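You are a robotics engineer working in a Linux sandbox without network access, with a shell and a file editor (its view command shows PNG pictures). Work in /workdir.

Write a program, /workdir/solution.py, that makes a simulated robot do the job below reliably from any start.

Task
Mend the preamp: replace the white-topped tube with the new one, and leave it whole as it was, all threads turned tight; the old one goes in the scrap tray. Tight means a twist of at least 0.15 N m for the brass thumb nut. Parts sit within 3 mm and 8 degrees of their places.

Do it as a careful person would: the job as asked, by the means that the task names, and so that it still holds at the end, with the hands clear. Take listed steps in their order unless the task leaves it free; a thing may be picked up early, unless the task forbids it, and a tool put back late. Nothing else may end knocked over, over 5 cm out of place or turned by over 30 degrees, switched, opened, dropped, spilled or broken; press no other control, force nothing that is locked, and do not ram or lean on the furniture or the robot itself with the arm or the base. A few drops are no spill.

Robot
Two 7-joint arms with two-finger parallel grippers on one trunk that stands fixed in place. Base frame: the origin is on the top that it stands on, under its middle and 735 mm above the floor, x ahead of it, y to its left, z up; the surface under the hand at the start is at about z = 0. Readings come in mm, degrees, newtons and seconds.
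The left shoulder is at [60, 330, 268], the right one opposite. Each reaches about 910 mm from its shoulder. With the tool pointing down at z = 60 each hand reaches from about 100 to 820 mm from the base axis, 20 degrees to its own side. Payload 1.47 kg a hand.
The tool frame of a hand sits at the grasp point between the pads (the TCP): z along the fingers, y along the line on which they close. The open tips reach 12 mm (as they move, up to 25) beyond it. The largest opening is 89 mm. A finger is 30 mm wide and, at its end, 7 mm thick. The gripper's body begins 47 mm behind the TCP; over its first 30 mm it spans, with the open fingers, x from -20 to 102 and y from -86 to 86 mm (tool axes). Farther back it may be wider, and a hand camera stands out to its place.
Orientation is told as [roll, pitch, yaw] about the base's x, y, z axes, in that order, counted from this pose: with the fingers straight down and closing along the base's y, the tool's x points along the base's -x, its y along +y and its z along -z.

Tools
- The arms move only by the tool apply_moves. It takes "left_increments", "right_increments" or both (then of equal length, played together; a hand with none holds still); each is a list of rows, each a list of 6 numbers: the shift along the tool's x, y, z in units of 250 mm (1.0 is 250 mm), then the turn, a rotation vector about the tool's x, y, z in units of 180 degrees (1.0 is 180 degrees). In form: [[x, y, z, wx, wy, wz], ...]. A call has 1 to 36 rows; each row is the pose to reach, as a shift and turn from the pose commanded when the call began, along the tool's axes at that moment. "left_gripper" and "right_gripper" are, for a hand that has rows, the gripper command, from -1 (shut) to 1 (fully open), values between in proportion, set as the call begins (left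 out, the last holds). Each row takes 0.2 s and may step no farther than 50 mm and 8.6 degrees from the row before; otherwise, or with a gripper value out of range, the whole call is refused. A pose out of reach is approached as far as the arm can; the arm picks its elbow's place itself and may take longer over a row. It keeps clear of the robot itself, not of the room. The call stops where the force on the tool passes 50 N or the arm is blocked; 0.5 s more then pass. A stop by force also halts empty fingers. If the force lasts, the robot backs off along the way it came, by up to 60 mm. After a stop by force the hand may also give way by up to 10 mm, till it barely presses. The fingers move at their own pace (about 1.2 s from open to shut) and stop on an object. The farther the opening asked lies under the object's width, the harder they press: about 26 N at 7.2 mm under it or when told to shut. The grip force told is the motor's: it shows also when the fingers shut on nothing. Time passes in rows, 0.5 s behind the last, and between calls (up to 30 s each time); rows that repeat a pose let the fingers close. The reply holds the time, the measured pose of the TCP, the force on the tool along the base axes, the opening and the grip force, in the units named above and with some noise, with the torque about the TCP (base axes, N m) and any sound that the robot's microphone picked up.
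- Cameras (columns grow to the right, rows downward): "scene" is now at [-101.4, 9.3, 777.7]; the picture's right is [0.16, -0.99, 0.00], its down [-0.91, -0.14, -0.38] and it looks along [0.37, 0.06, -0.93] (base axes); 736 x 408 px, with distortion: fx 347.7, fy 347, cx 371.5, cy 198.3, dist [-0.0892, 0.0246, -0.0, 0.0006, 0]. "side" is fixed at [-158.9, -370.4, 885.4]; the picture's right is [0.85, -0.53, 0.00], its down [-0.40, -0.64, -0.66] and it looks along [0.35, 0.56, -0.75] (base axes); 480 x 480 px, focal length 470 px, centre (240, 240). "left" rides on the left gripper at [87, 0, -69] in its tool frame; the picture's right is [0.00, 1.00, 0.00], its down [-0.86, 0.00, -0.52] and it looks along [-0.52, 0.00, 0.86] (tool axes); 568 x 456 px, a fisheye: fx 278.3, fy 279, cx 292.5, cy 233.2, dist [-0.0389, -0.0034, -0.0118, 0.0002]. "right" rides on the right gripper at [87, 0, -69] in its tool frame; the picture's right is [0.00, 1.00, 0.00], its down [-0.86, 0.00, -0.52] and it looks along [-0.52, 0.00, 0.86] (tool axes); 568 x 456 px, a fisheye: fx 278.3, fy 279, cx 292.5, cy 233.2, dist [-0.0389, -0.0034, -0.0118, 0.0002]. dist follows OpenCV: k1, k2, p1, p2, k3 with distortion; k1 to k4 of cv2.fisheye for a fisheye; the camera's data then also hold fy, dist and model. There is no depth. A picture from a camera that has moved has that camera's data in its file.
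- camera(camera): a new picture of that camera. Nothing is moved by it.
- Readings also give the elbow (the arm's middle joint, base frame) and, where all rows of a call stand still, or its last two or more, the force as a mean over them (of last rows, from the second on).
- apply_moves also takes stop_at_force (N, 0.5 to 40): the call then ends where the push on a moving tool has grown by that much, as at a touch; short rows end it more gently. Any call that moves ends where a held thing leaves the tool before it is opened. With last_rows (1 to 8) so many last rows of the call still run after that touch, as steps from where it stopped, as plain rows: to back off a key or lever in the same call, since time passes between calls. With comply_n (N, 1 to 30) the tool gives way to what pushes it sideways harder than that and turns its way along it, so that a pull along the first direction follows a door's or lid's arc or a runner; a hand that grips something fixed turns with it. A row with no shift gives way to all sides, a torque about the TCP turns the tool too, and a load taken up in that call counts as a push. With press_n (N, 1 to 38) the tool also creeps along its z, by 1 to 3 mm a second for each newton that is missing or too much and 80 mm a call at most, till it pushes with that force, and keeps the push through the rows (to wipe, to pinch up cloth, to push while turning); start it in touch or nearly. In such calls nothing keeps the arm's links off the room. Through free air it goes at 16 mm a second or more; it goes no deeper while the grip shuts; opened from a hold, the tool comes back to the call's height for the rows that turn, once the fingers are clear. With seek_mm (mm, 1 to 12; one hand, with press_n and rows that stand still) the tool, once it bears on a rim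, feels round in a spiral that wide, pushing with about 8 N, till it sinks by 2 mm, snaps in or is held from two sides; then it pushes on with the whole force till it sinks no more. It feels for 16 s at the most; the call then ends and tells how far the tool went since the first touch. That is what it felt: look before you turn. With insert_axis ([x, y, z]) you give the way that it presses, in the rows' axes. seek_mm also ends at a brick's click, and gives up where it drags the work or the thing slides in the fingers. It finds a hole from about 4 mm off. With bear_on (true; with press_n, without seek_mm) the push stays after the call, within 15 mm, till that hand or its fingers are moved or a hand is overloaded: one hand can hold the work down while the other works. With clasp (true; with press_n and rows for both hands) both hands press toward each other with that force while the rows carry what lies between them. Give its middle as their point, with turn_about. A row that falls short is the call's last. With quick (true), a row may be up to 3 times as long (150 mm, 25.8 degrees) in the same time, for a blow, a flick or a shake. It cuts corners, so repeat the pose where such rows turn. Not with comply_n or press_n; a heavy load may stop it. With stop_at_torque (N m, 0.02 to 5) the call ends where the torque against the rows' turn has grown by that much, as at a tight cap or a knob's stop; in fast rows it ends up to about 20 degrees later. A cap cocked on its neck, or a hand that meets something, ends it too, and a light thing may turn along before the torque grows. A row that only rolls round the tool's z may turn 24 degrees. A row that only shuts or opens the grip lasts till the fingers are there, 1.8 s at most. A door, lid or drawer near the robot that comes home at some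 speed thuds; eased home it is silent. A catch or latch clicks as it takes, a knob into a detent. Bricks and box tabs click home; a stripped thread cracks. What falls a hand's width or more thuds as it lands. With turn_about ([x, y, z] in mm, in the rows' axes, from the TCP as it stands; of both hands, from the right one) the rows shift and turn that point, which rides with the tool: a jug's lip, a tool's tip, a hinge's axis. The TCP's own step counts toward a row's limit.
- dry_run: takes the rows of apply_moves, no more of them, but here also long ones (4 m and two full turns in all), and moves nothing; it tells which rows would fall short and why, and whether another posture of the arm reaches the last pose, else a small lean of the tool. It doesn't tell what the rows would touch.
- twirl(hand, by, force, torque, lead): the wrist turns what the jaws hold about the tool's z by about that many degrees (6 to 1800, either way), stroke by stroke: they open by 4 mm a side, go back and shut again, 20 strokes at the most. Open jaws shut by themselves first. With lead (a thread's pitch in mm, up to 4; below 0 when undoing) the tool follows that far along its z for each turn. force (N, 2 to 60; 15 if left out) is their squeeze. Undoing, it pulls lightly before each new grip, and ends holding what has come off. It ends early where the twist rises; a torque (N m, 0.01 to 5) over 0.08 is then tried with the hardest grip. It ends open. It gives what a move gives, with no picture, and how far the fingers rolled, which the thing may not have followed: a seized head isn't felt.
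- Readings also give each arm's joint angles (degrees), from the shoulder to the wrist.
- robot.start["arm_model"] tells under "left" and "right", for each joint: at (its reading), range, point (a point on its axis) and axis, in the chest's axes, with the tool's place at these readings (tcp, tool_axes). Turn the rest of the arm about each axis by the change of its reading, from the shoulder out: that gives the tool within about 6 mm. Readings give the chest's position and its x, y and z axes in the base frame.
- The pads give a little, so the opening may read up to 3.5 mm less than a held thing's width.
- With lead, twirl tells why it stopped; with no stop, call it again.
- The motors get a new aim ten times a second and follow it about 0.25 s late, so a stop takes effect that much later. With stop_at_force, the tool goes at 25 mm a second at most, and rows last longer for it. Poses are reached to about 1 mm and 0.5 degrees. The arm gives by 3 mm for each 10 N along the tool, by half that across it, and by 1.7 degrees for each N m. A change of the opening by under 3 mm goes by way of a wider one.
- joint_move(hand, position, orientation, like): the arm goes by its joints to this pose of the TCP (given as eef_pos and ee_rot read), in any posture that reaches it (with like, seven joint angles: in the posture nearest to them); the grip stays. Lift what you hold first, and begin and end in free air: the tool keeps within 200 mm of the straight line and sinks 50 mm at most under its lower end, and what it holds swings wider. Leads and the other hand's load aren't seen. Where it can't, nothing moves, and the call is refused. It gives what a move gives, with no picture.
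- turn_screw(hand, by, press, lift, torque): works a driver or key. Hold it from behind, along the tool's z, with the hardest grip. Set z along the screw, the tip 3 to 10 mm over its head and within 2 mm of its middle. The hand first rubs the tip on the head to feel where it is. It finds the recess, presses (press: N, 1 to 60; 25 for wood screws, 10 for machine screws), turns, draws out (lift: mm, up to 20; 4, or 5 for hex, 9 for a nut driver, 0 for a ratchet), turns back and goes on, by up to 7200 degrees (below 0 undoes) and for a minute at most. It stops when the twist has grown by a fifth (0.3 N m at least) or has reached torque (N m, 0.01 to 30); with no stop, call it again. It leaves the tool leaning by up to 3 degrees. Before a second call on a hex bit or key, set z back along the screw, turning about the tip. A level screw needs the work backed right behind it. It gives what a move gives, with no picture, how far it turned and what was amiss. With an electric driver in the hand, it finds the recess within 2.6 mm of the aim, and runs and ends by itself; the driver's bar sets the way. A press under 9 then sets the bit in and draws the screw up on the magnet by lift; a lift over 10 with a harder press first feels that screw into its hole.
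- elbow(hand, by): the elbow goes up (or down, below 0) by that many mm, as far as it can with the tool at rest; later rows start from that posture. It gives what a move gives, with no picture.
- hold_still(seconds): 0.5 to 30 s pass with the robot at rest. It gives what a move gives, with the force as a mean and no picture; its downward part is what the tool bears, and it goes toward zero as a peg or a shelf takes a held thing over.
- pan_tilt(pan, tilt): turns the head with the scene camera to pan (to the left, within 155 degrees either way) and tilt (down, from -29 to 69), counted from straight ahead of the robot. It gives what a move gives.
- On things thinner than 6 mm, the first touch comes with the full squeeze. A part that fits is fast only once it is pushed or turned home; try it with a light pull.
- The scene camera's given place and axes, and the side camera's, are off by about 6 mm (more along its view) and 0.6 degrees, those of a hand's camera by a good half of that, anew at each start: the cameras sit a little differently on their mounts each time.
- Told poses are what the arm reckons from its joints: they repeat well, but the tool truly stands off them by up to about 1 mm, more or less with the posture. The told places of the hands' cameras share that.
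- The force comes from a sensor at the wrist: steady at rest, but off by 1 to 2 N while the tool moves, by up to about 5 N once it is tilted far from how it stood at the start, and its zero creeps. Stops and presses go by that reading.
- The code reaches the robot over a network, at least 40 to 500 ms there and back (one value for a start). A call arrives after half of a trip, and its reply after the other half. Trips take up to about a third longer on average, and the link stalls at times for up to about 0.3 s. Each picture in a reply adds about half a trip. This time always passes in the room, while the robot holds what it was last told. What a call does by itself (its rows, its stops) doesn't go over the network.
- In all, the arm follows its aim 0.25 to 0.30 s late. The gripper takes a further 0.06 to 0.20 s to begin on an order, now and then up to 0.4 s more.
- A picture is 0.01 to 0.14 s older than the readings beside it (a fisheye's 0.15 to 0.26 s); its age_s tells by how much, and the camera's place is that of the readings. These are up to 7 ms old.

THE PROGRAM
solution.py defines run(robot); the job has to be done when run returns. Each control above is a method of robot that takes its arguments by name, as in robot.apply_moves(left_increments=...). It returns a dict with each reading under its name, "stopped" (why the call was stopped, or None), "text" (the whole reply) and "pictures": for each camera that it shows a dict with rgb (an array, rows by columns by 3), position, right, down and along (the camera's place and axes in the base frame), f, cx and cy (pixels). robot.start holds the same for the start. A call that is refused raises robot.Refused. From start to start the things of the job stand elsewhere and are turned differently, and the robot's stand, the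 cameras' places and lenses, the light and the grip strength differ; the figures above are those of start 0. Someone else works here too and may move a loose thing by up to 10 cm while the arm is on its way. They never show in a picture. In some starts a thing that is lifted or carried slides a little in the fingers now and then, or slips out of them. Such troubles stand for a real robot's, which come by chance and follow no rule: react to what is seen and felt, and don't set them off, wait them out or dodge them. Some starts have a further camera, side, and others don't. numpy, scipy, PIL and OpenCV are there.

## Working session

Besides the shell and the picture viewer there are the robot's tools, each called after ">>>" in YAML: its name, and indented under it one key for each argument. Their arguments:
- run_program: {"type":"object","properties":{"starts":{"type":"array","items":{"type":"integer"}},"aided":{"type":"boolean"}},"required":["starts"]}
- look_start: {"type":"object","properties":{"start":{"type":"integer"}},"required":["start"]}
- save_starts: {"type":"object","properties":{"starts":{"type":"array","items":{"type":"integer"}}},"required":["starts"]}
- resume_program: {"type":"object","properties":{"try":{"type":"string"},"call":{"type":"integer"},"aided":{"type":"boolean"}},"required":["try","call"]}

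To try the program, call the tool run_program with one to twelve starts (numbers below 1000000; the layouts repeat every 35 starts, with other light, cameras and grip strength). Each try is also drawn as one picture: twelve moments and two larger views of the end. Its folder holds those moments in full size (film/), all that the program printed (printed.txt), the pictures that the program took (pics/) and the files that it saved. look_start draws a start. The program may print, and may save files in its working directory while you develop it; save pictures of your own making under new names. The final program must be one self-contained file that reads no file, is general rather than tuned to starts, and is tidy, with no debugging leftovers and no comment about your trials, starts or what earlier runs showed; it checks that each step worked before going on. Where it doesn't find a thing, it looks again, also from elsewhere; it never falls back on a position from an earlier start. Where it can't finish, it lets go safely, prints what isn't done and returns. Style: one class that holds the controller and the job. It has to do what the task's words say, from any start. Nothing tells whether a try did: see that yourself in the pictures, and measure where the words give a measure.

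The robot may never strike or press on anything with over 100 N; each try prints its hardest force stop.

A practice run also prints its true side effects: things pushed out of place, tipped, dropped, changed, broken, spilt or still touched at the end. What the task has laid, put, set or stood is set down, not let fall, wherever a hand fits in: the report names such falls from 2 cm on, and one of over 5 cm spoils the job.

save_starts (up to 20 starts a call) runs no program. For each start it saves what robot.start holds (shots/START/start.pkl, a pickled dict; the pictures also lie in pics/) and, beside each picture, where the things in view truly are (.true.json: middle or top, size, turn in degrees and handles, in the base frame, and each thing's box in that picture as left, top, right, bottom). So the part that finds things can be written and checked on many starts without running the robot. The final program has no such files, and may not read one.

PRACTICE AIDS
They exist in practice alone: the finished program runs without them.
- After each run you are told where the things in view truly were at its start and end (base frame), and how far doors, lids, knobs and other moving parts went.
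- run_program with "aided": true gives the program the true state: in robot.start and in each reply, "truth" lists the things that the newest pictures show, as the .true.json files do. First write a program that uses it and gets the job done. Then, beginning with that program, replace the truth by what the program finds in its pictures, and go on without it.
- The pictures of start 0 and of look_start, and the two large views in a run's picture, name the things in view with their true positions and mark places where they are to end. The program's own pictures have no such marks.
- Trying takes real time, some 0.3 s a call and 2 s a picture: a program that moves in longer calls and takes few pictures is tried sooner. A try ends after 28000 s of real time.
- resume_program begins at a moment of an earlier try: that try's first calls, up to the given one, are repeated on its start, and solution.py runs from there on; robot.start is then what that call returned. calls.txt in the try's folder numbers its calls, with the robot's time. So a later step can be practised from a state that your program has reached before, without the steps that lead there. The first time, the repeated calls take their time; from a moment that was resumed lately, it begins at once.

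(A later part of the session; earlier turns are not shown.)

>>> run_program:
  starts: [0,6,12,18,22,23,24]
  aided: true

```text
start 0: the program crashed; ended at 909 s after 391 calls; force stops 0; side effects: none; picture: runs/033_start0/film.png
truly, at the start (base frame, mm): tube cage middle [195.0, 150.0, 81.0], turned -90.0 degrees; tube middle [195.0, 176.0, 77.0], turned -90.0 degrees; tube middle [87.0, 220.0, 37.0], turned 159.0 degrees; brass thumb nut middle [195.0, 218.0, 129.0], turned -90.0 degrees; brass thumb nut middle [195.0, 82.0, 129.0], turned -90.0 degrees; white-topped tube middle [195.0, 124.0, 77.0], turned -90.0 degrees; scrap tray top [229.0, -220.0, 4.0], turned -89.0 degrees; teal band t-shirt middle [405.0, 572.0, 36.0], its own corners (two of the hem, then the upper outer ends) [[326.0, 572.0, 2.0], [398.0, 583.0, 2.0], [452.0, 479.0, 1.0], [350.0, 655.0, 1.0]], the middle of its top edge [487.0, 559.0, 5.0], 19% lying open; preamp leaflet middle [511.0, 132.0, 133.0], turned -94.0 degrees; tube preamp middle [219.0, 150.0, 72.0], turned -90.0 degrees; preamp board middle [225.0, 150.0, 12.0], turned -90.0 degrees
truly, at the end (base frame, mm): tube cage middle [180.0, -55.0, 51.0], turned -90.0 degrees; tube middle [196.0, 175.0, 77.0], turned -90.0 degrees; tube middle [287.0, -67.0, 46.0], turned 159.0 degrees; brass thumb nut middle [235.0, -8.0, 16.0], turned -57.0 degrees; brass thumb nut middle [257.0, 100.0, 45.0], turned -82.0 degrees; white-topped tube middle [196.0, 123.0, 77.0], turned -90.0 degrees; scrap tray top [229.0, -220.0, 4.0], turned -89.0 degrees; tube preamp middle [220.0, 149.0, 72.0], turned -90.0 degrees; preamp board middle [225.0, 149.0, 12.0], turned -90.0 degrees; scrap tray middle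 [229.0, -220.0, 14.0], turned -89.0 degrees; preamp leaflet middle [511.0, 132.0, 133.0], turned -94.0 degrees; orange band t-shirt middle [395.0, -272.0, 36.0], its own corners (two of the hem, then the upper outer ends) [[474.0, -273.0, 2.0], [402.0, -283.0, 2.0], [348.0, -180.0, 1.0], [450.0, -355.0, 1.0]], the middle of its top edge [313.0, -259.0, 5.0], 19% lying open
Trying to stand the new tube ready: there is no clear way for the arm
Trying to set the new tube down: there is no clear way for the arm
Trying to take off the right nut: the right nut slipped out
Trying to lay the nuts ready: the fingers found no room round the right nut
Trying to lay the nuts ready: the fingers found no room round the right nut
Trying to lay the nuts ready: the fingers found no room round the right nut
dev guard

start 6: the program ran to its end; ended at 1346 s after 725 calls; force stops 0; side effects: none; picture: runs/033_start6/film.png
truly, at the start (base frame, mm): tube cage middle [195.0, 150.0, 81.0], turned -90.0 degrees; tube middle [240.0, 283.0, 35.0], turned -54.0 degrees; brass thumb nut middle [195.0, 218.0, 129.0], turned -90.0 degrees; brass thumb nut middle [195.0, 82.0, 129.0], turned -90.0 degrees; scrap tray top [221.0, -213.0, 4.0], turned -86.0 degrees; teal band t-shirt middle [405.0, 572.0, 36.0], its own corners (two of the hem, then the upper outer ends) [[326.0, 572.0, 2.0], [398.0, 583.0, 2.0], [452.0, 479.0, 1.0], [350.0, 655.0, 1.0]], the middle of its top edge [487.0, 559.0, 5.0], 19% lying open; preamp leaflet middle [491.0, 109.0, 133.0], turned -89.0 degrees; tube preamp middle [219.0, 150.0, 72.0], turned -90.0 degrees; preamp board middle [225.0, 150.0, 12.0], turned -90.0 degrees
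truly, at the end (base frame, mm): tube cage middle [195.0, 149.0, 81.0], turned -90.0 degrees; tube middle [195.0, 175.0, 77.0], turned -90.0 degrees; tube middle [195.0, 123.0, 77.0], turned -92.0 degrees; brass thumb nut middle [195.0, 217.0, 129.0], turned 127.0 degrees; brass thumb nut middle [195.0, 81.0, 129.0], turned -120.0 degrees; white-topped tube middle [220.0, -207.0, 41.0], turned -90.0 degrees; scrap tray top [221.0, -213.0, 4.0], turned -86.0 degrees; preamp leaflet middle [491.0, 109.0, 133.0], turned -89.0 degrees; tube preamp middle [219.0, 149.0, 72.0], turned -90.0 degrees; orange band t-shirt middle [395.0, -272.0, 36.0], its own corners (two of the hem, then the upper outer ends) [[474.0, -273.0, 2.0], [402.0, -283.0, 2.0], [348.0, -180.0, 1.0], [450.0, -355.0, 1.0]], the middle of its top edge [313.0, -259.0, 5.0], 19% lying open; scrap tray middle [221.0, -213.0, 14.0], turned -86.0 degrees; preamp board middle [225.0, 150.0, 12.0], turned -90.0 degrees
The preamp is mended.

start 12: the program ran to its end; ended at 1299 s after 739 calls; force stops 0; side effects: none; picture: runs/033_start12/film.png
truly, at the start (base frame, mm): tube cage middle [195.0, 150.0, 81.0], turned -90.0 degrees; tube middle [195.0, 176.0, 77.0], turned -90.0 degrees; tube middle [183.0, 373.0, 46.0], turned -111.0 degrees; brass thumb nut middle [195.0, 218.0, 129.0], turned -90.0 degrees; brass thumb nut middle [195.0, 82.0, 129.0], turned -90.0 degrees; white-topped tube middle [195.0, 124.0, 77.0], turned -90.0 degrees; scrap tray top [225.0, -227.0, 4.0], turned -82.0 degrees; preamp leaflet middle [491.0, 94.0, 133.0], turned -82.0 degrees; tube preamp middle [219.0, 150.0, 72.0], turned -90.0 degrees; preamp board middle [225.0, 150.0, 12.0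], turned -90.0 degrees; teal band t-shirt middle [405.0, 572.0, 36.0], its own corners (two of the hem, then the upper outer ends) [[326.0, 572.0, 2.0], [398.0, 583.0, 2.0], [452.0, 479.0, 1.0], [350.0, 655.0, 1.0]], the middle of its top edge [487.0, 559.0, 5.0], 19% lying open
truly, at the end (base frame, mm): tube cage middle [195.0, 151.0, 81.0], turned -90.0 degrees; tube middle [195.0, 176.0, 77.0], turned -90.0 degrees; tube middle [195.0, 124.0, 78.0], turned -90.0 degrees; brass thumb nut middle [195.0, 218.0, 129.0], turned 176.0 degrees; brass thumb nut middle [195.0, 82.0, 129.0], turned -157.0 degrees; white-topped tube middle [228.0, -222.0, 41.0], turned -90.0 degrees; scrap tray top [225.0, -227.0, 4.0], turned -82.0 degrees; preamp leaflet middle [491.0, 94.0, 133.0], turned -82.0 degrees; tube preamp middle [219.0, 150.0, 72.0], turned -90.0 degrees; orange band t-shirt middle [395.0, -272.0, 36.0], its own corners (two of the hem, then the upper outer ends) [[474.0, -273.0, 2.0], [402.0, -283.0, 2.0], [348.0, -180.0, 1.0], [450.0, -355.0, 1.0]], the middle of its top edge [313.0, -259.0, 5.0], 19% lying open; preamp board middle [225.0, 150.0, 12.0], turned -90.0 degrees; scrap tray middle [225.0, -227.0, 14.0], turned -82.0 degrees
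Trying to fit the new tube: the new tube's pins don't go in
Trying to tighten the right nut: the fingers missed the right nut
The preamp is mended.

start 18: the program ran to its end; ended at 1330 s after 701 calls; force stops 0; side effects: none; picture: runs/033_start18/film.png
truly, at the start (base frame, mm): tube cage middle [195.0, 150.0, 81.0], turned -90.0 degrees; tube middle [195.0, 176.0, 77.0], turned -90.0 degrees; tube middle [209.0, 291.0, 23.0], turned -39.0 degrees; brass thumb nut middle [195.0, 218.0, 129.0], turned -90.0 degrees; brass thumb nut middle [195.0, 82.0, 129.0], turned -90.0 degrees; white-topped tube middle [195.0, 124.0, 77.0], turned -90.0 degrees; scrap tray top [223.0, -291.0, 4.0], turned -96.0 degrees; preamp leaflet middle [505.0, 98.0, 133.0], turned -89.0 degrees; teal band t-shirt middle [405.0, 572.0, 36.0], its own corners (two of the hem, then the upper outer ends) [[326.0, 572.0, 2.0], [398.0, 583.0, 2.0], [452.0, 479.0, 1.0], [350.0, 655.0, 1.0]], the middle of its top edge [487.0, 559.0, 5.0], 19% lying open; tube preamp middle [219.0, 150.0, 72.0], turned -90.0 degrees; orange band t-shirt middle [395.0, -272.0, 36.0], its own corners (two of the hem, then the upper outer ends) [[474.0, -272.0, 2.0], [402.0, -283.0, 2.0], [348.0, -179.0, 1.0], [450.0, -355.0, 1.0]], the middle of its top edge [313.0, -259.0, 5.0], 19% lying open; preamp board middle [225.0, 150.0, 12.0], turned -90.0 degrees
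truly, at the end (base frame, mm): tube cage middle [191.0, 149.0, 81.0], turned -90.0 degrees; tube middle [192.0, 176.0, 77.0], turned -90.0 degrees; tube middle [194.0, 124.0, 78.0], turned -89.0 degrees; brass thumb nut middle [192.0, 218.0, 129.0], turned -50.0 degrees; brass thumb nut middle [192.0, 82.0, 129.0], turned -119.0 degrees; white-topped tube middle [227.0, -285.0, 41.0], turned -90.0 degrees; scrap tray top [223.0, -291.0, 4.0], turned -96.0 degrees; preamp leaflet middle [505.0, 98.0, 133.0], turned -89.0 degrees; tube preamp middle [216.0, 150.0, 72.0], turned -90.0 degrees; orange band t-shirt middle [395.0, -272.0, 36.0], its own corners (two of the hem, then the upper outer ends) [[474.0, -272.0, 2.0], [402.0, -283.0, 2.0], [348.0, -179.0, 1.0], [450.0, -355.0, 1.0]], the middle of its top edge [313.0, -259.0, 5.0], 19% lying open; preamp board middle [224.0, 150.0, 12.0], turned -90.0 degrees
The preamp is mended.

start 22: the program ran to its end; ended at 1610 s after 785 calls; force stops 0; side effects: none; picture: runs/033_start22/film.png
truly, at the start (base frame, mm): tube cage middle [245.0, 200.0, 81.0], turned -90.0 degrees; tube middle [245.0, 226.0, 77.0], turned -90.0 degrees; tube middle [244.0, 339.0, 23.0], turned -36.0 degrees; brass thumb nut middle [245.0, 268.0, 129.0], turned -90.0 degrees; brass thumb nut middle [245.0, 132.0, 129.0], turned -90.0 degrees; white-topped tube middle [245.0, 174.0, 77.0], turned -90.0 degrees; scrap tray top [257.0, -227.0, 4.0], turned -113.0 degrees; preamp leaflet middle [503.0, 109.0, 133.0], turned -91.0 degrees; tube preamp middle [269.0, 200.0, 72.0], turned -90.0 degrees; preamp board middle [275.0, 200.0, 12.0], turned -90.0 degrees; teal band t-shirt middle [455.0, 622.0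, 36.0], its own corners (two of the hem, then the upper outer ends) [[376.0, 622.0, 2.0], [448.0, 633.0, 2.0], [502.0, 529.0, 1.0], [400.0, 705.0, 1.0]], the middle of its top edge [537.0, 609.0, 5.0], 19% lying open
truly, at the end (base frame, mm): tube cage middle [245.0, 199.0, 81.0], turned -90.0 degrees; tube middle [244.0, 225.0, 77.0], turned -90.0 degrees; tube middle [244.0, 173.0, 77.0], turned -91.0 degrees; brass thumb nut middle [244.0, 267.0, 129.0], turned 128.0 degrees; brass thumb nut middle [244.0, 131.0, 129.0], turned -125.0 degrees; white-topped tube middle [258.0, -227.0, 41.0], turned 0.0 degrees; scrap tray top [257.0, -227.0, 4.0], turned -113.0 degrees; preamp leaflet middle [503.0, 109.0, 133.0], turned -91.0 degrees; orange band t-shirt middle [445.0, -222.0, 36.0], its own corners (two of the hem, then the upper outer ends) [[524.0, -223.0, 2.0], [452.0, -233.0, 2.0], [398.0, -130.0, 1.0], [500.0, -305.0, 1.0]], the middle of its top edge [363.0, -209.0, 5.0], 19% lying open; tube preamp middle [268.0, 199.0, 72.0], turned -90.0 degrees; scrap tray middle [257.0, -227.0, 14.0], turned -113.0 degrees; preamp board middle [275.0, 200.0, 12.0], turned -90.0 degrees
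Trying to put the old tube in the tray: the tray isn't where it was
Trying to fit the new tube: the new tube's pins don't go in
The preamp is mended.

start 23: the program crashed; ended at 842 s after 431 calls; force stops 0; side effects: none; picture: runs/033_start23/film.png
truly, at the start (base frame, mm): tube cage middle [195.0, 150.0, 81.0], turned -90.0 degrees; tube middle [195.0, 176.0, 77.0], turned -90.0 degrees; tube middle [95.0, 142.0, 37.0], turned 117.0 degrees; brass thumb nut middle [195.0, 218.0, 129.0], turned -90.0 degrees; brass thumb nut middle [195.0, 82.0, 129.0], turned -90.0 degrees; white-topped tube middle [195.0, 124.0, 77.0], turned -90.0 degrees; scrap tray top [215.0, -288.0, 4.0], turned -84.0 degrees; teal band t-shirt middle [405.0, 572.0, 36.0], its own corners (two of the hem, then the upper outer ends) [[326.0, 572.0, 2.0], [398.0, 583.0, 2.0], [452.0, 479.0, 1.0], [350.0, 655.0, 1.0]], the middle of its top edge [487.0, 559.0, 5.0], 19% lying open; preamp leaflet middle [502.0, 63.0, 133.0], turned -73.0 degrees; tube preamp middle [219.0, 150.0, 72.0], turned -90.0 degrees; preamp board middle [225.0, 150.0, 12.0], turned -90.0 degrees
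truly, at the end (base frame, mm): tube cage middle [195.0, 151.0, 96.0], turned -89.0 degrees; tube middle [196.0, 177.0, 77.0], turned -90.0 degrees; tube middle [288.0, -65.0, 46.0], turned 117.0 degrees; brass thumb nut middle [237.0, -10.0, 16.0], turned 124.0 degrees; brass thumb nut middle [291.0, -9.0, 16.0], turned 74.0 degrees; white-topped tube middle [196.0, 125.0, 77.0], turned -90.0 degrees; scrap tray top [215.0, -288.0, 4.0], turned -84.0 degrees; tube preamp middle [220.0, 151.0, 72.0], turned -90.0 degrees; preamp board middle [225.0, 150.0, 12.0], turned -90.0 degrees; preamp leaflet middle [502.0, 63.0, 133.0], turned -73.0 degrees; orange band t-shirt middle [395.0, -272.0, 36.0], its own corners (two of the hem, then the upper outer ends) [[474.0, -273.0, 2.0], [402.0, -283.0, 2.0], [348.0, -180.0, 1.0], [450.0, -355.0, 1.0]], the middle of its top edge [313.0, -259.0, 5.0], 19% lying open; scrap tray middle [215.0, -288.0, 14.0], turned -84.0 degrees
Trying to take off the cage: the cage slipped out
Trying to take off the cage: the cage isn't to be seen
Trying to take off the cage: the cage isn't to be seen
dev guard

start 24: the program crashed; ended at 279 s after 187 calls; force stops 0; side effects: preamp new is still touched; picture: runs/033_start24/film.png
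truly, at the start (base frame, mm): tube cage middle [245.0, 200.0, 81.0], turned -90.0 degrees; tube middle [245.0, 226.0, 77.0], turned -90.0 degrees; tube middle [155.0, 404.0, 14.0], turned 51.0 degrees; brass thumb nut middle [245.0, 268.0, 129.0], turned -90.0 degrees; brass thumb nut middle [245.0, 132.0, 129.0], turned -90.0 degrees; white-topped tube middle [245.0, 174.0, 77.0], turned -90.0 degrees; scrap tray top [201.0, -217.0, 4.0], turned -83.0 degrees; teal band t-shirt middle [455.0, 622.0, 36.0], its own corners (two of the hem, then the upper outer ends) [[376.0, 622.0, 2.0], [448.0, 633.0, 2.0], [502.0, 529.0, 1.0], [400.0, 705.0, 1.0]], the middle of its top edge [537.0, 609.0, 5.0], 19% lying open; preamp leaflet middle [520.0, 222.0, 133.0], turned -101.0 degrees; tube preamp middle [269.0, 200.0, 72.0], turned -90.0 degrees; preamp board middle [275.0, 200.0, 12.0], turned -90.0 degrees
truly, at the end (base frame, mm): tube cage middle [245.0, 200.0, 81.0], turned -90.0 degrees; tube middle [245.0, 226.0, 77.0], turned -90.0 degrees; tube middle [154.0, 403.0, 86.0], turned 51.0 degrees; brass thumb nut middle [245.0, 268.0, 129.0], turned -90.0 degrees; brass thumb nut middle [245.0, 132.0, 129.0], turned -90.0 degrees; white-topped tube middle [245.0, 174.0, 77.0], turned -90.0 degrees; scrap tray top [201.0, -217.0, 4.0], turned -83.0 degrees; tube preamp middle [269.0, 200.0, 72.0], turned -90.0 degrees; preamp board middle [275.0, 200.0, 12.0], turned -90.0 degrees; teal band t-shirt middle [455.0, 622.0, 36.0], its own corners (two of the hem, then the upper outer ends) [[376.0, 622.0, 2.0], [448.0, 633.0, 2.0], [502.0, 529.0, 1.0], [400.0, 705.0, 1.0]], the middle of its top edge [537.0, 609.0, 5.0], 19% lying open; preamp leaflet middle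 [520.0, 222.0, 133.0], turned -101.0 degrees
Trying to stand the new tube ready: the fingers found no room round the new tube
Trying to stand the new tube ready: the fingers found no room round the new tube
Trying to stand the new tube ready: the fingers found no room round the new tube
dev guard
```

```bash
cd /workdir; cat lg.sh lq.sh; for s in 0 12 18 22 23 24; do echo == $s; grep '^##\|^!!' runs/033_start$s/log.txt | cut -c1-100; done
```

```text
#!/bin/bash
# lg.sh RUN FROM TO : compact log lines between call numbers
awk -v a=$2 -v b=$3 '{if($1~/^[0-9]+$/)n=$1} n>=a&&n<=b' runs/$1/log.txt | grep -v ' PIC \|   truth' | sed 's/\[ */[/g; s/  */ /g; s/\. / /g; s/\.\]/]/g' | sed 's/ q \[.*\] \(STOP\|heard\|$\)/ \1/' | cut -c1-${4:-170}
#!/bin/bash
# lq.sh RUN FROM TO : pose and joints only
awk -v a=$2 -v b=$3 '{if($1~/^[0-9]+$/)n=$1} n>=a&&n<=b' runs/$1/log.txt | grep -v ' PIC \|   truth' | grep -v '^[0-9]* t[0-9]* [rl] 1 ' | sed 's/\[ */[/g; s/  */ /g; s/\. / /g; s/\.\]/]/g; s/ F \[.*\] Mz.* q / q/; s/ t[0-9]* / /; s/\.[0-9]//g' | cut -c1-${4:-120}
== 0
## find the preamp and the tray after call 0 00:03:54 preamp None
## stand the new tube ready after call 42 00:06:13 preamp [194.6 148.9  -0. ]
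!! there is no clear way for the arm
## set the new tube down after call 73 00:07:55 preamp [194.6 148.9  -0. ]
!! there is no clear way for the arm
## draw back after call 73 00:08:02 preamp [194.6 148.9  -0. ]
## set the new tube down after call 77 00:08:28 preamp [194.6 148.9  -0. ]
## let go after call 84 00:08:56 preamp [194.6 148.9  -0. ]
## draw back after call 85 00:08:57 preamp [194.6 148.9  -0. ]
## stand the new tube ready after call 91 00:09:08 preamp [194.6 148.9  -0. ]
## take off the left nut after call 110 00:09:40 preamp [194.6 148.9  -0. ]
## take off the right nut after call 184 00:13:56 preamp [194.6 148.9  -0. ]
!! the right nut slipped out
## let go after call 255 00:18:23 preamp [194.6 148.9  -0. ]
## draw back after call 256 00:18:24 preamp [194.6 148.9  -0. ]
## take off the right nut after call 260 00:18:30 preamp [194.6 148.9  -0. ]
## take off the cage after call 295 00:19:24 preamp [194.6 148.9  -0. ]
## lay the nuts ready after call 324 00:20:10 preamp [195.1 147.7   0.4]
!! the fingers found no room round the right nut
## let go after call 338 00:20:31 preamp [195.1 147.7   0.4]
## draw back after call 339 00:20:33 preamp [195.1 147.7   0.4]
## lay the nuts ready after call 342 00:20:38 preamp [195.1 147.7   0.4]
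!! the fingers found no room round the right nut
## let go after call 355 00:20:57 preamp [195.1 147.7   0.4]
## draw back after call 356 00:20:59 preamp [195.1 147.7   0.4]
## lay the nuts ready after call 360 00:21:07 preamp [195.1 147.7   0.4]
!! the fingers found no room round the right nut
## let go after call 374 00:21:27 preamp [195.1 147.7   0.4]
## draw back after call 375 00:21:29 preamp [195.1 147.7   0.4]
## lay the nuts ready after call 378 00:21:33 preamp [195.1 147.7   0.4]
!! the fingers found no room round the right nut
== 12
## find the preamp and the tray after call 0 00:03:55 preamp None
## stand the new tube ready after call 42 00:05:56 preamp [194.8 150.2   0.1]
## take off the left nut after call 91 00:07:38 preamp [194.8 150.2   0.1]
## take off the right nut after call 159 00:10:07 preamp [194.8 150.2   0.1]
## take off the cage after call 233 00:13:26 preamp [194.8 150.2   0.1]
## lay the nuts ready after call 263 00:14:30 preamp [195.4 151.   -0.2]
## put the old tube in the tray after call 263 00:14:30 preamp [195.4 151.   -0.2]
## fit the new tube after call 313 00:16:21 preamp [195.1 150.2   0.1]
!! the new tube's pins don't go in
## set the new tube down after call 342 00:17:53 preamp [195.1 150.2   0.1]
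## let go after call 348 00:18:17 preamp [195.1 150.2   0.1]
## draw back after call 349 00:18:19 preamp [195.1 150.2   0.1]
## fit the new tube after call 353 00:18:24 preamp [195.1 150.2   0.1]
## put the cage back after call 403 00:19:39 preamp [195.1 150.7   0.1]
## tighten the right nut after call 450 00:20:41 preamp [195.7 151.1   0.1]
!! the fingers missed the right nut
## let go after call 472 00:21:07 preamp [195.7 151.1   0.1]
## draw back after call 473 00:21:08 preamp [195.7 151.1   0.1]
## tighten the right nut after call 478 00:21:13 preamp [195.7 151.1   0.1]
## tighten the left nut after call 604 00:25:02 preamp [195.7 151.1   0.1]
## try the right nut again after call 718 00:28:10 preamp [195.7 151.1   0.1]
## move the hands clear after call 734 00:28:37 preamp [195.7 151.1   0.1]
== 18
## find the preamp and the tray after call 0 00:03:56 preamp None
## stand the new tube ready after call 42 00:05:59 preamp [194.6 150.   -0.1]
## take off the left nut after call 142 00:09:45 preamp [194.6 150.   -0.1]
## take off the right nut after call 214 00:13:01 preamp [194.6 150.   -0.1]
## take off the cage after call 288 00:16:44 preamp [194.6 150.   -0.1]
## lay the nuts ready after call 318 00:18:00 preamp [193.9 149.9   0.1]
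## put the old tube in the tray after call 318 00:18:00 preamp [193.9 149.9   0.1]
## fit the new tube after call 362 00:19:18 preamp [193.7 149.6   0.1]
## put the cage back after call 416 00:21:01 preamp [193.4 149.9   0.1]
## tighten the right nut after call 461 00:22:34 preamp [192.2 149.4  -0.1]
## tighten the left nut after call 572 00:26:07 preamp [192.2 149.4  -0.1]
## try the right nut again after call 683 00:29:14 preamp [192.2 149.4  -0.1]
## move the hands clear after call 697 00:29:45 preamp [192.2 149.4  -0.1]
== 22
## find the preamp and the tray after call 0 00:04:24 preamp None
## stand the new tube ready after call 42 00:06:24 preamp [244.8 199.5  -0.1]
## take off the left nut after call 146 00:10:20 preamp [244.8 199.5  -0.1]
## take off the right nut after call 214 00:13:51 preamp [244.8 199.5  -0.1]
## take off the cage after call 285 00:17:48 preamp [244.8 199.5  -0.1]
## lay the nuts ready after call 310 00:18:41 preamp [244.2 199.    0. ]
## put the old tube in the tray after call 310 00:18:41 preamp [244.2 199.    0. ]
!! the tray isn't where it was
## let go after call 347 00:19:40 preamp [244.2 198.3   0. ]
## draw back after call 348 00:19:41 preamp [244.2 198.3   0. ]
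## put the old tube in the tray after call 353 00:19:47 preamp [244.2 198.3   0. ]
## fit the new tube after call 413 00:21:10 preamp [244.2 198.3   0. ]
!! the new tube's pins don't go in
## set the new tube down after call 445 00:22:17 preamp [244.2 198.3   0. ]
## let go after call 454 00:22:50 preamp [244.2 198.3   0. ]
## draw back after call 455 00:22:51 preamp [244.2 198.3   0. ]
## fit the new tube after call 459 00:22:55 preamp [244.2 198.3   0. ]
## put the cage back after call 512 00:25:09 preamp [244.4 198.8   0. ]
## tighten the right nut after call 552 00:26:25 preamp [244.3 198.9   0.2]
## tighten the left nut after call 659 00:29:51 preamp [244.3 198.9   0.2]
## try the right nut again after call 767 00:32:19 preamp [244.3 198.9   0.2]
## move the hands clear after call 781 00:32:41 preamp [244.3 198.9   0.2]
== 23
## find the preamp and the tray after call 0 00:03:55 preamp None
## stand the new tube ready after call 41 00:06:09 preamp [194.8 150.5  -0. ]
## take off the left nut after call 85 00:08:00 preamp [194.8 150.5  -0. ]
## take off the right nut after call 155 00:10:56 preamp [194.8 150.5  -0. ]
## take off the cage after call 229 00:14:36 preamp [194.8 150.5  -0. ]
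!! the cage slipped out
## let go after call 253 00:15:25 preamp [195.2 151.5   0.4]
## draw back after call 254 00:15:29 preamp [195.2 151.5   0.4]
## take off the cage after call 258 00:15:42 preamp [195.2 151.5   0.4]
!! the cage isn't to be seen
## let go after call 312 00:19:07 preamp [195.2 151.5   0.4]
## draw back after call 313 00:19:14 preamp [195.2 151.5   0.4]
## take off the cage after call 316 00:19:21 preamp [195.2 151.5   0.4]
!! the cage isn't to be seen
## let go after call 372 00:21:23 preamp [195.2 151.5   0.4]
## draw back after call 373 00:21:31 preamp [195.2 151.5   0.4]
## take off the cage after call 376 00:21:37 preamp [195.2 151.5   0.4]
!! the cage isn't to be seen
== 24
## find the preamp and the tray after call 0 00:04:24 preamp None
## stand the new tube ready after call 41 00:06:22 preamp [245.7 199.5   0.2]
!! the fingers found no room round the new tube
## let go after call 76 00:07:27 preamp [245.7 199.5   0.2]
## draw back after call 77 00:07:28 preamp [245.7 199.5   0.2]
## stand the new tube ready after call 80 00:07:30 preamp [245.7 199.5   0.2]
!! the fingers found no room round the new tube
## let go after call 110 00:08:23 preamp [245.7 199.5   0.2]
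## draw back after call 111 00:08:24 preamp [245.7 199.5   0.2]
## stand the new tube ready after call 114 00:08:26 preamp [245.7 199.5   0.2]
!! the fingers found no room round the new tube
## let go after call 148 00:09:17 preamp [245.7 199.5   0.2]
## draw back after call 149 00:09:17 preamp [245.7 199.5   0.2]
## stand the new tube ready after call 152 00:09:19 preamp [245.7 199.5   0.2]
!! there is no clear way for the arm
```

```bash
cd /workdir; ./lg.sh 033_start12 313 403 190; echo; ./lg.sh 033_start22 425 445 190;  ./lg.sh 033_start22 470 495 190
```

```text
 = spot_tube {centre=[228.84, -221.86, 41.0] axis=[0.0, 0.0, 1.0] tilt=0.0 score=0.34}
## fit the new tube after call 313 00:16:21 preamp [195.1 150.2 0.1]
315 t563 r 5 [263.7 -151.2 145.7] [0 0 75] F [0.2 -0.5 -0.2] Mz 0.02 w 88.7 
316 t564 r 1 [263.8 -151.1 145.7] [0 0 75] F [0.2 -0.3 -0.2] Mz 0.01 w 88.7 
319 t569 r 22 [331.6 6 148.3] [0 -0 -127] F [0.2 -0.4 -0.3] Mz 0.01 w 88.7 
320 t570 r 2 [332.9 14 145.8] [0 -0 -120] F [0.2 -0.5 -0.3] Mz 0.01 w 88.7 
321 t571 r 1 [333 13.7 145.8] [0 -0 -120] F [0.1 -0.4 -0.2] Mz 0.01 w 88.7 
324 t576 r 21 [209.8 -20.1 145.7] [0 0 -30] F [0.2 -0.1 -0.2] Mz 0.01 w 88.7 
325 t577 r 1 [209.9 -19.9 145.7] [0 0 -30] F [0.2 -0.2 -0.2] Mz 0.01 w 88.7 
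 = spot_tube {centre=[288.42, -64.49, 46.0] axis=[0.0, 0.0, 1.0] tilt=0.0 score=0.34}
 = mark_bearing 100.77
328 t581 r 1 {'gripper': 0.01} [209.9 -19.9 145.7] [0 0 -30] F [0.3 -0.4 -0.2] Mz 0.01 w 45.2 
329 t586 r 22 [277.3 -55.4 144.7] [-0 0 -116] F [0.1 -0.3 -0.1] Mz 0.01 w 45.2 
330 t588 r 5 [288.9 -64.7 144.2] [-0 0 -131] F [0 -0.2 -0.3] Mz 0.01 w 45.2 
331 t589 r 1 [288.8 -64.2 144.2] [-0 0 -131] F [0.1 -0.2 -0.3] Mz 0.01 w 45.2 
 = fit_tube [286.42, -65.44, 46.0] 0.28
333 t592 r 15 {'stop_at_force': 8} [288 -64.2 73.4] [0 0 -131] F [0.2 -0.3 0 ] Mz 0.01 w 45.2 
334 t594 r 1 {'gripper': -1.0} [288 -64.2 73.6] [0 0 -131] F [0.1 -0.3 0.2] Mz 0.01 w 26.8 
335 t596 r 6 [288.7 -64.4 89.5] [0 0 -131] F [0.1 -0.3 -0.5] Mz 0.01 w 26.8 
336 t597 r 4 [288 -64.5 144.6] [0 -0 -131] F [0.4 -0.5 -0.7] Mz 0.01 w 26.8 
 nuts []
338 t602 r 20 [195.3 124.8 204.7] [0 0 -52] F [-0.1 -0.5 -0.4] Mz 0.01 w 26.8 
339 t606 r 19 {'stop_at_force': 5} [194.9 124 113 ] [0 -0 -52] F [0.5 0.1 1.5] Mz 0.0 w 26.8 
340 t608 r 6 {'stop_at_force': 4} [194.8 124.1 110.8] [0 -0 -52] F [0.6 0.3 -0.2] Mz 0.01 w 26.8 STOP stopped in row 4 (right hand): the force on the tool changed by as much as was asked; th
341 t610 r 10 {'stop_at_force': 20} [195.8 124.5 106.4] [-0 -0 -52] F [-1 -3.8 9.8] Mz 0.02 w 26.8 
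342 t612 r 7 {'stop_at_force': 3} [195.8 124.3 106.4] [0 -0 -52] F [0.5 0.3 -2.5] Mz 0.02 w 26.8 
!! the new tube's pins don't go in
## set the new tube down after call 342 00:17:53 preamp [195.1 150.2 0.1]
344 t618 r 22 [288.5 -66.7 144.2] [0 0 -131] F [0 -0.5 -0.4] Mz 0.01 w 26.8 
 nuts []
345 t621 r 13 {'stop_at_force': 5} [289.5 -65.5 81.3] [0 0 -131] F [0.2 -0.6 -0.4] Mz 0.01 w 26.8 
346 t622 r 10 {'stop_at_force': 4} [289.7 -65.4 78.3] [0 0 -131] F [-0.1 -0.8 0.4] Mz 0.01 w 26.8 STOP stopped in row 4 (right hand): the force on the tool changed by as much as was asked; t
347 t624 r 1 {'gripper': -0.13} [289.7 -65.4 78.2] [0 0 -131] F [0.2 -0.3 -0.1] Mz 0.01 w 38.8 
348 t625 r 5 [289.6 -65.3 148.9] [0 0 -131] F [0.2 -0.4 -0.2] Mz 0.01 w 38.8 
## let go after call 348 00:18:17 preamp [195.1 150.2 0.1]
349 t627 r 5 [290 -65.2 218.7] [0 0 -131] F [0.1 -0.7 -0.4] Mz 0.01 w 38.8 
## draw back after call 349 00:18:19 preamp [195.1 150.2 0.1]
351 t629 r 1 {'gripper': 1.0} [290 -65.1 218.5] [0 0 -131] F [0.4 -0.6 -0.3] Mz 0.01 w 88.3 
352 t631 r 7 [361.3 -29.4 365.7] [-0 -0 -135] F [0.1 -0.5 0 ] Mz 0.01 w 88.3 
353 t632 r J [361 -29.6 366.6] [0 0 -135] F [0.2 -0.5 -0.2] Mz 0.01 w 88.3 
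## fit the new tube after call 353 00:18:24 preamp [195.1 150.2 0.1]
355 t638 r 22 [236.1 -10.4 182 ] [-0 0 -46] F [0.1 -0.5 -0.1] Mz 0.01 w 88.3 
356 t639 r 5 [210.7 -20.2 150.7] [-0 0 -30] F [0.3 -0.6 0 ] Mz 0.0 w 88.3 
357 t640 r 1 [210.7 -20.4 150.6] [-0 0 -30] F [0.2 -0.5 0 ] Mz 0.0 w 88.3 
360 t645 r 22 [323.1 10.9 151.1] [0 0 -112] F [0.2 -0.6 -0.1] Mz 0.01 w 88.3 
361 t647 r 3 [334.4 12.4 149.8] [0 0 -120] F [0.3 -0.5 -0.2] Mz 0.01 w 88.3 
362 t648 r 1 [334.1 12.6 150 ] [0 0 -120] F [0.2 -0.5 -0.1] Mz 0.01 w 88.3 
365 t653 r 22 [269.6 -146.4 152.9] [-0 -0 82] F [0.2 -0.4 -0.1] Mz 0.01 w 88.3 
366 t654 r 2 [266.1 -152.8 150.1] [-0 0 75] F [0.2 -0.3 -0.1] Mz 0.01 w 88.3 
367 t655 r 1 [266.2 -152.7 150.1] [-0 0 75] F [0.4 -0.2 -0.2] Mz 0.01 w 88.3 
 = spot_tube {centre=[289.48, -65.72, 46.0] axis=[0.0, 0.0, 1.0] tilt=0.0 score=0.35}
 = mark_bearing 94.99
370 t659 r 1 {'gripper': 0.01} [266.2 -152.7 151 ] [-0 0 75] F [0.1 -0.6 -0.2] Mz 0.01 w 45.2 
371 t664 r 21 [289.1 -65.1 144.5] [0 -0 -137] F [0.3 -0.3 -0.2] Mz 0.01 w 45.2 
372 t664 r 1 [289 -65.3 144.4] [0 -0 -137] F [0.1 -0.5 -0.3] Mz 0.02 w 45.2 
 = fit_tube [287.94, -66.58, 46.0] 0.31
374 t668 r 15 {'stop_at_force': 8} [288.9 -66 74.4] [0 -0 -137] F [0.2 -0.5 0.1] Mz 0.01 w 44.8 
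375 t670 r 1 {'gripper': -1.0} [288.9 -66 74.5] [0 -0 -137] F [0.3 -0.6 0.2] Mz 0.01 w 26.8 
376 t672 r 6 [289.6 -66 89.7] [0 -0 -137] F [0.3 -0.4 -0.6] Mz 0.01 w 26.8 
377 t673 r 4 [289.5 -65.5 144.6] [0 -0 -137] F [0.1 -0.5 -0.4] Mz 0.01 w 26.8 
 nuts []
379 t678 r 22 [194.3 123.1 206 ] [0 0 -52] F [0.3 -0.2 -0.7] Mz 0.01 w 26.8 
380 t683 r 19 {'stop_at_force': 5} [195 123.9 113 ] [0 0 -52] F [0.4 -1.9 2.3] Mz 0.01 w 26.8 
381 t684 r 6 {'stop_at_force': 4} [195.1 123.9 110.5] [0 0 -52] F [0.7 0 -1.3] Mz 0.01 w 26.8 STOP stopped in row 4 (right hand): the force on the tool changed by as much as was asked; the c
382 t687 r 10 {'stop_at_force': 20} [195.8 124.7 106.7] [-0 -0 -52] F [-0.4 -4.7 9.5] Mz 0.03 w 26.8 
383 t689 r 7 {'stop_at_force': 3} [195.6 124.5 106.7] [-0 -0 -52] F [0.6 -0.6 0.3] Mz 0.02 w 26.8 STOP stopped in row 7 (right hand): the force on the tool changed by as much as was asked; t
384 t690 r 1 [195.6 124.6 106.6] [-0 -0 -52] F [0.4 -4.4 9.7] Mz 0.03 w 26.8 
385 t692 r 1 {'gripper': -0.13} [195.6 124.5 106.5] [-0 -0 -52] F [0.4 -0.4 0 ] Mz 0.01 w 38.8 
386 t693 r 5 [194.5 124.1 171.1] [0 0 -52] F [0.2 -0.5 -0.2] Mz 0.02 w 38.8 
388 t695 r 1 {'gripper': 1.0} [194.5 124.1 170.8] [0 0 -52] F [0 -0.5 0 ] Mz 0.01 w 88.7 
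389 t697 r 8 [174.4 150.7 223.3] [0 -0 -0] F [0.2 -0.6 -0.2] Mz 0.01 w 88.7 
390 t698 r 1 [174.1 150.7 223.1] [0 -0 -0] F [0.3 -0.8 -0.1] Mz 0.01 w 88.7 
393 t702 r 14 [194.9 170 222.4] [0 -0 -90] F [0.3 -0.5 -0.1] Mz 0.01 w 88.7 
394 t703 r 1 [194.9 169.8 222.3] [0 -0 -90] F [0.3 -0.5 -0.1] Mz 0.0 w 88.7 
397 t706 r 14 [215.3 150.4 222.9] [-0 -0 180] F [0.4 -0.6 -0.2] Mz 0.01 w 88.7 
398 t707 r 1 [215.2 150.5 222.8] [-0 -0 180] F [0.3 -0.5 -0.2] Mz 0.0 w 88.7 
401 t711 r 15 [194.9 130.1 222.8] [-0 0 90] F [0.5 -0.5 -0.2] Mz 0.01 w 88.7 
402 t712 r 1 [195.2 130 222.7] [-0 0 90] F [0.3 -0.3 0 ] Mz 0.01 w 88.7 
 = fit_place [195.07, 150.65, 0.08] 0.77
 = fit_tube [194.27, 123.8, 77.0] 0.23
 = mark_bearing 177.27
## put the cage back after call 403 00:19:39 preamp [195.1 150.7 0.1]

425 t850 r 2 [312.3 -102.8 146.1] [-0 -0 75] F [-1.2 0.3 -0.1] Mz 0.0 w 88.7 
426 t851 r 1 [312.4 -102.7 146.1] [-0 -0 75] F [-1.2 0.3 0 ] Mz 0.0 w 88.7 
 = spot_tube {centre=[336.41, -15.21, 46.0] axis=[0.0, 0.0, 1.0] tilt=0.0 score=0.35}
 = mark_bearing -83.57
429 t856 r 1 {'gripper': 0.01} [312.4 -102.7 146.1] [-0 -0 75] F [-1.3 0.3 0 ] Mz 0.01 w 45.3 
430 t858 r 10 [336.3 -15.5 144.3] [0 -0 142] F [-1.2 0.3 0 ] Mz 0.01 w 45.3 
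431 t859 r 1 [336.3 -15.8 144.3] [0 -0 142] F [-1.3 0.3 0 ] Mz 0.01 w 45.3 
 = fit_tube [334.5, -14.26, 46.0] 0.29
433 t864 r 15 {'stop_at_force': 8} [336.5 -15.2 73.8] [0 -0 142] F [-1.5 0.2 0.2] Mz 0.0 w 45.3 
434 t865 r 1 {'gripper': -1.0} [336.4 -15.4 73.8] [0 -0 142] F [-1.7 0.2 0.3] Mz 0.01 w 26.7 
435 t867 r 6 [336.6 -15.8 89.6] [0 -0 142] F [-1.3 0.3 -0.7] Mz 0.01 w 26.7 
436 t869 r 4 [336.6 -15.3 144.1] [0 -0 142] F [-1.4 0.1 -0.8] Mz 0.01 w 26.7 
 nuts []
438 t875 r 22 [321 40.8 224 ] [0 0 -143] F [-1.5 0.2 -0.5] Mz 0.0 w 26.7 
439 t880 r 22 [294.5 100.5 225 ] [0 -0 -60] F [-1.6 0.1 -0.3] Mz 0.01 w 26.7 
440 t885 r 22 [256.5 158.3 222.1] [-0 -0 22] F [-1.5 0.1 -0.5] Mz 0.01 w 26.7 
441 t888 r 8 [244.6 173 204.7] [-0 0 45] F [-1.8 0 -0.5] Mz 0.01 w 26.7 
442 t892 r 19 {'stop_at_force': 5} [244.7 172.5 112.7] [0 -0 45] F [-1.1 -0.8 2.4] Mz 0.0 w 26.7 
443 t894 r 5 {'stop_at_force': 4} [244.9 172.2 111.6] [0 -0 45] F [-1 0.3 0.1] Mz -0.01 w 26.7 STOP stopped in row 3 (right hand): the force on the tool changed by as much as was asked; the 
444 t897 r 11 {'stop_at_force': 20} [245.1 173 107 ] [0 0 45] F [-0.8 -3.1 8.7] Mz 0.03 w 26.7 heard: snap
445 t899 r 7 {'stop_at_force': 3} [244.7 172.9 107 ] [-0 0 45] F [1 0.6 -0.4] Mz 0.01 w 26.7 
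!! the new tube's pins don't go in
## set the new tube down after call 445 00:22:17 preamp [244.2 198.3 0 ]
471 t957 r 22 [268.3 35.4 147.8] [0 -0 -37] F [-1.5 -0.3 -0.1] Mz 0.01 w 88.3 
472 t958 r 3 [259 31 147] [0 -0 -30] F [-1.4 0.1 -0.1] Mz 0.01 w 88.3 
473 t959 r 1 [259.2 31 147 ] [0 -0 -30] F [-1.3 -0.1 -0.2] Mz 0.01 w 88.3 
 = spot_tube {centre=[335.23, -14.41, 46.0] axis=[0.0, 0.0, 1.0] tilt=0.0 score=0.37}
 = mark_bearing -81.09
476 t964 r 1 {'gripper': 0.01} [259.2 31 147 ] [0 -0 -30] F [-1.2 -0.1 -0.4] Mz 0.01 w 45.6 
477 t969 r 22 [326.2 -8.4 144.3] [0 -0 166] F [-1.3 0.1 -0.2] Mz 0.01 w 45.6 
478 t971 r 4 [334.8 -14.7 144.1] [0 -0 144] F [-1.3 -0.1 -0.1] Mz 0.01 w 45.6 
479 t972 r 1 [334.8 -14.6 144.2] [0 -0 144] F [-1.2 0 -0.1] Mz 0.01 w 45.6 
 = fit_tube [334.35, -12.71, 46.0] 0.3
481 t976 r 15 {'stop_at_force': 8} [335.5 -14.3 73.6] [0 -0 144] F [-1.4 0.1 -0.2] Mz 0.02 w 45.6 
482 t978 r 1 {'gripper': -1.0} [335.4 -14.3 73.6] [0 -0 144] F [-1.5 0.1 -0.1] Mz 0.01 w 27.3 
483 t980 r 6 [335 -14.4 89.4] [0 -0 144] F [-1.2 0 -0.6] Mz 0.0 w 27.3 
484 t981 r 4 [335.3 -14.3 144.5] [0 0 144] F [-1.3 0 -0.7] Mz 0.01 w 26.7 
 nuts []
486 t987 r 22 [296.3 95.3 225 ] [0 -0 -67] F [-1.4 -0.2 -0.8] Mz 0.01 w 26.7 
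487 t992 r 17 [244 172.2 204.6] [-0 -0 45] F [-1.5 0.2 -0.8] Mz 0.01 w 26.7 
488 t996 r 19 {'stop_at_force': 5} [243.7 172.7 114.9] [-0 -0 45] F [-1.2 0.5 0.4] Mz 0.02 w 26.7 STOP stopped in row 19 (right hand): the force on the tool changed by as much as was asked; 
489 t1012 r 10 {'press_n': 20, 'seek_mm': 4} [248.3 173.5 109.9] [1 -0 44] F [-1.6 0.2 0.5] Mz 0.01 w 26.7 STOP stopped in row 10 (right hand): it sank and bears again, or is held from two s
490 t1013 r 1 {'stop_at_force': 5} [247.5 172.9 110.1] [1 -0 45] F [-2.5 -1.4 0.8] Mz 0.01 w 26.7 STOP stopped in row 1 (right hand): the force on the tool changed by as much as was asked; t
491 t1030 r 10 {'press_n': 20, 'seek_mm': 4} [244.8 172 108.8] [2 -1 43] F [-3.6 2.3 8.1] Mz -0.02 w 26.7 
492 t1032 r 7 {'stop_at_force': 3} [244.8 171.9 108.8] [2 -1 43] F [-1.6 0.8 -0.1] Mz -0.01 w 26.7 STOP stopped in row 3 (right hand): the force on the tool changed by as much as was asked; 
493 t1033 r 1 [244.8 171.9 108.8] [2 -1 43] F [-1.5 0.7 -0.2] Mz -0.02 w 26.7 
494 t1034 r 1 {'gripper': -0.13} [244.8 171.9 108.8] [2 -1 43] F [-1.2 0.3 -0.4] Mz 0.0 w 38.8 
495 t1036 r 5 [244.9 171.8 179.4] [2 -1 43] F [-1.2 0.3 -0.4] Mz 0.0 w 38.8 
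```

```bash
cd /workdir; for r in runs/02[3-9]_* runs/03*_*; do if grep -q "stop_at_force': 20\|'press_n': 20" $r/log.txt 2>/dev/null; then echo == $r; grep -B1 -A1 "stop_at_force': 20\|'press_n': 20" $r/log.txt | sed 's/\[ */[/g; s/  */ /g; s/ q \[.*\] \(STOP\|heard\|$\)/ \1/; s/STOP stopped in row \([0-9]*\).*\(heard.*\)/STOP \1 \2/; s/STOP stopped in row \([0-9]*\).*hand).*/STOP \1/' | cut -c1-150; fi; done; grep -h heard runs/03*/log.txt | sed 's/.*heard/heard/' | sort | uniq -c
```

```text
== runs/026_start16
359 t699 r 6 {'stop_at_force': 4} [245.4 173. 110.7] [0. -0. -52.] F [-0.2 0.1 0. ] Mz 0.01 w 26.8 STOP 4
360 t709 r 10 {'press_n': 20, 'seek_mm': 4} [244.6 172.6 105.3] [0. 0. -52.] F [-0.3 0.8 -1.6] Mz 0.01 w 26.8 STOP 10 heard: snap
361 t710 r 7 {'stop_at_force': 3} [244.7 172.7 105.3] [0. 0. -52.] F [-0.7 -0.3 -0.4] Mz 0.0 w 26.8 STOP 3
== runs/026_start2
351 t650 r 6 {'stop_at_force': 4} [245.3 173.6 110.6] [-0. 0. -52.] F [-0.4 0.6 0.6] Mz -0.03 w 26.8 STOP 4
352 t663 r 10 {'press_n': 20, 'seek_mm': 4} [247.1 176.3 105.2] [-3. 2. -51.] F [-0.8 -1. 1. ] Mz 0.01 w 26.8 STOP 10 heard: snap
353 t665 r 7 {'stop_at_force': 3} [247.1 176.3 105.2] [-3. 2. -51.] F [-0.7 -0.9 -0.1] Mz 0.0 w 26.8 STOP 4
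== runs/026_start7
340 t719 r 5 {'stop_at_force': 4} [244.9 174.1 113.1] [0. 0. -52.] F [-0.4 0.1 0.1] Mz 0.0 w 26.7 STOP 3
341 t733 r 10 {'press_n': 20, 'seek_mm': 4} [244.6 173.2 108.2] [1. -0. -53.] F [0.1 1. 0.2] Mz -0.03 w 26.7 STOP 10 heard: snap
342 t735 r 7 {'stop_at_force': 3} [244.6 172.8 108.2] [1. -0. -53.] F [-0.2 0. 0.2] Mz -0.01 w 26.7 STOP 3
== runs/031_start10
399 t765 r 6 {'stop_at_force': 4} [243.9 223.5 110.7] [0. 0. 45.] F [0. 1.2 0.6] Mz 0.0 w 26.7 STOP 4
400 t768 r 10 {'stop_at_force': 20} [244.7 224.4 108.8] [0. 0. 46.] F [-2. -4. 11.9] Mz 0.01 w 26.7 
401 t769 r 3 {'stop_at_force': 5} [244.7 224.1 108.8] [0. 0. 46.] F [-0.4 2.2 0.1] Mz 0.0 w 26.7 STOP 3
402 t778 r 10 {'press_n': 20, 'seek_mm': 4} [242.9 224.8 105.3] [-1. -0. 46.] F [-0.1 0.8 0.9] Mz 0.0 w 26.7 STOP 10 heard: snap
403 t780 r 7 {'stop_at_force': 3} [242.9 224.8 105.3] [-1. -0. 46.] F [-0.6 0.4 0.4] Mz 0.0 w 26.7 STOP 4
== runs/031_start34
330 t596 r 19 {'stop_at_force': 5} [245.2 174.2 115.9] [0. 0. -52.] F [0.8 0.2 0.2] Mz 0.01 w 26.7 STOP 19
331 t611 r 10 {'press_n': 20, 'seek_mm': 4} [243.9 173.5 105.5] [1. -1. -52.] F [0.5 0.5 0.9] Mz -0.01 w 26.7 STOP 10 heard: snap
332 t612 r 7 {'stop_at_force': 3} [244. 173.5 105.5] [1. -1. -52.] F [0.2 0.4 0.2] Mz -0.01 w 26.7 STOP 3
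== runs/031_start4
366 t662 r 6 {'stop_at_force': 4} [243.9 173. 110.3] [0. -0. -52.] F [0.8 1.9 -0.1] Mz -0.01 w 26.7 STOP 4
367 t665 r 10 {'stop_at_force': 20} [244. 172.9 108.9] [0. 0. -52.] F [-0.1 -2.1 11.8] Mz 0.01 w 26.7 
368 t666 r 3 {'stop_at_force': 5} [244. 172.9 109.1] [0. 0. -52.] F [0.9 1.7 0.5] Mz 0.0 w 26.7 STOP 3
369 t679 r 10 {'press_n': 20, 'seek_mm': 4} [244.5 175.2 105. ] [-2. 1. -51.] F [0.4 0.4 1.1] Mz 0.02 w 26.7 STOP 10 heard: snap
370 t680 r 7 {'stop_at_force': 3} [244.4 175.2 105. ] [-2. 1. -51.] F [0.3 -0.2 -0.2] Mz 0.03 w 26.7 STOP 4
== runs/033_start12
340 t608 r 6 {'stop_at_force': 4} [194.8 124.1 110.8] [0. -0. -52.] F [0.6 0.3 -0.2] Mz 0.01 w 26.8 STOP 4
341 t610 r 10 {'stop_at_force': 20} [195.8 124.5 106.4] [-0. -0. -52.] F [-1. -3.8 9.8] Mz 0.02 w 26.8 
342 t612 r 7 {'stop_at_force': 3} [195.8 124.3 106.4] [0. -0. -52.] F [0.5 0.3 -2.5] Mz 0.02 w 26.8 
--
381 t684 r 6 {'stop_at_force': 4} [195.1 123.9 110.5] [0. 0. -52.] F [0.7 0. -1.3] Mz 0.01 w 26.8 STOP 4
382 t687 r 10 {'stop_at_force': 20} [195.8 124.7 106.7] [-0. -0. -52.] F [-0.4 -4.7 9.5] Mz 0.03 w 26.8 
383 t689 r 7 {'stop_at_force': 3} [195.6 124.5 106.7] [-0. -0. -52.] F [0.6 -0.6 0.3] Mz 0.02 w 26.8 STOP 7 heard: snap
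== runs/033_start18
392 t757 r 6 {'stop_at_force': 4} [194.2 124. 110.1] [0. -0. 45.] F [1. 0.8 -0.7] Mz -0.01 w 26.9 STOP 4
393 t760 r 10 {'stop_at_force': 20} [194.3 124.3 108.5] [0. -0. 45.] F [1. -3.9 13.1] Mz 0.01 w 26.9 
394 t761 r 3 {'stop_at_force': 5} [194.1 123.9 108.7] [0. -0. 44.] F [2.5 0.6 0.3] Mz -0.01 w 26.9 STOP 3
395 t774 r 10 {'press_n': 20, 'seek_mm': 4} [198.2 126.1 105.5] [2. 1. 46.] F [0.6 -0.2 0.6] Mz 0.02 w 26.9 STOP 10 heard: snap
396 t775 r 7 {'stop_at_force': 3} [198.2 126.1 105.5] [2. 1. 46.] F [0. 0.2 -0.5] Mz 0.03 w 26.9 STOP 3
== runs/033_start22
443 t894 r 5 {'stop_at_force': 4} [244.9 172.2 111.6] [0. -0. 45.] F [-1. 0.3 0.1] Mz -0.01 w 26.7 STOP 3
444 t897 r 11 {'stop_at_force': 20} [245.1 173. 107. ] [0. 0. 45.] F [-0.8 -3.1 8.7] Mz 0.03 w 26.7 heard: snap
445 t899 r 7 {'stop_at_force': 3} [244.7 172.9 107. ] [-0. 0. 45.] F [1. 0.6 -0.4] Mz 0.01 w 26.7 
--
488 t996 r 19 {'stop_at_force': 5} [243.7 172.7 114.9] [-0. -0. 45.] F [-1.2 0.5 0.4] Mz 0.02 w 26.7 STOP 19
489 t1012 r 10 {'press_n': 20, 'seek_mm': 4} [248.3 173.5 109.9] [1. -0. 44.] F [-1.6 0.2 0.5] Mz 0.01 w 26.7 STOP 10 heard: snap
490 t1013 r 1 {'stop_at_force': 5} [247.5 172.9 110.1] [1. -0. 45.] F [-2.5 -1.4 0.8] Mz 0.01 w 26.7 STOP 1
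491 t1030 r 10 {'press_n': 20, 'seek_mm': 4} [244.8 172. 108.8] [2. -1. 43.] F [-3.6 2.3 8.1] Mz -0.02 w 26.7 
492 t1032 r 7 {'stop_at_force': 3} [244.8 171.9 108.8] [2. -1. 43.] F [-1.6 0.8 -0.1] Mz -0.01 w 26.7 STOP 3
== runs/033_start6
417 t797 r 19 {'stop_at_force': 5} [194.9 123.7 114.9] [-0. 0. -52.] F [0.2 0.3 -1.5] Mz -0.02 w 27.0 STOP 19
418 t801 r 10 {'press_n': 20, 'seek_mm': 4} [194.5 124.4 105.4] [-0. -0. -52.] F [0.3 -0.5 0.3] Mz -0.01 w 27.0 STOP 10 heard: snap
419 t802 r 7 {'stop_at_force': 3} [194.5 124.4 105.4] [-0. -0. -52.] F [0.4 -0.8 -0.6] Mz 0.0 w 27.0 STOP 4
      8 heard: pop
      8 heard: snap
```

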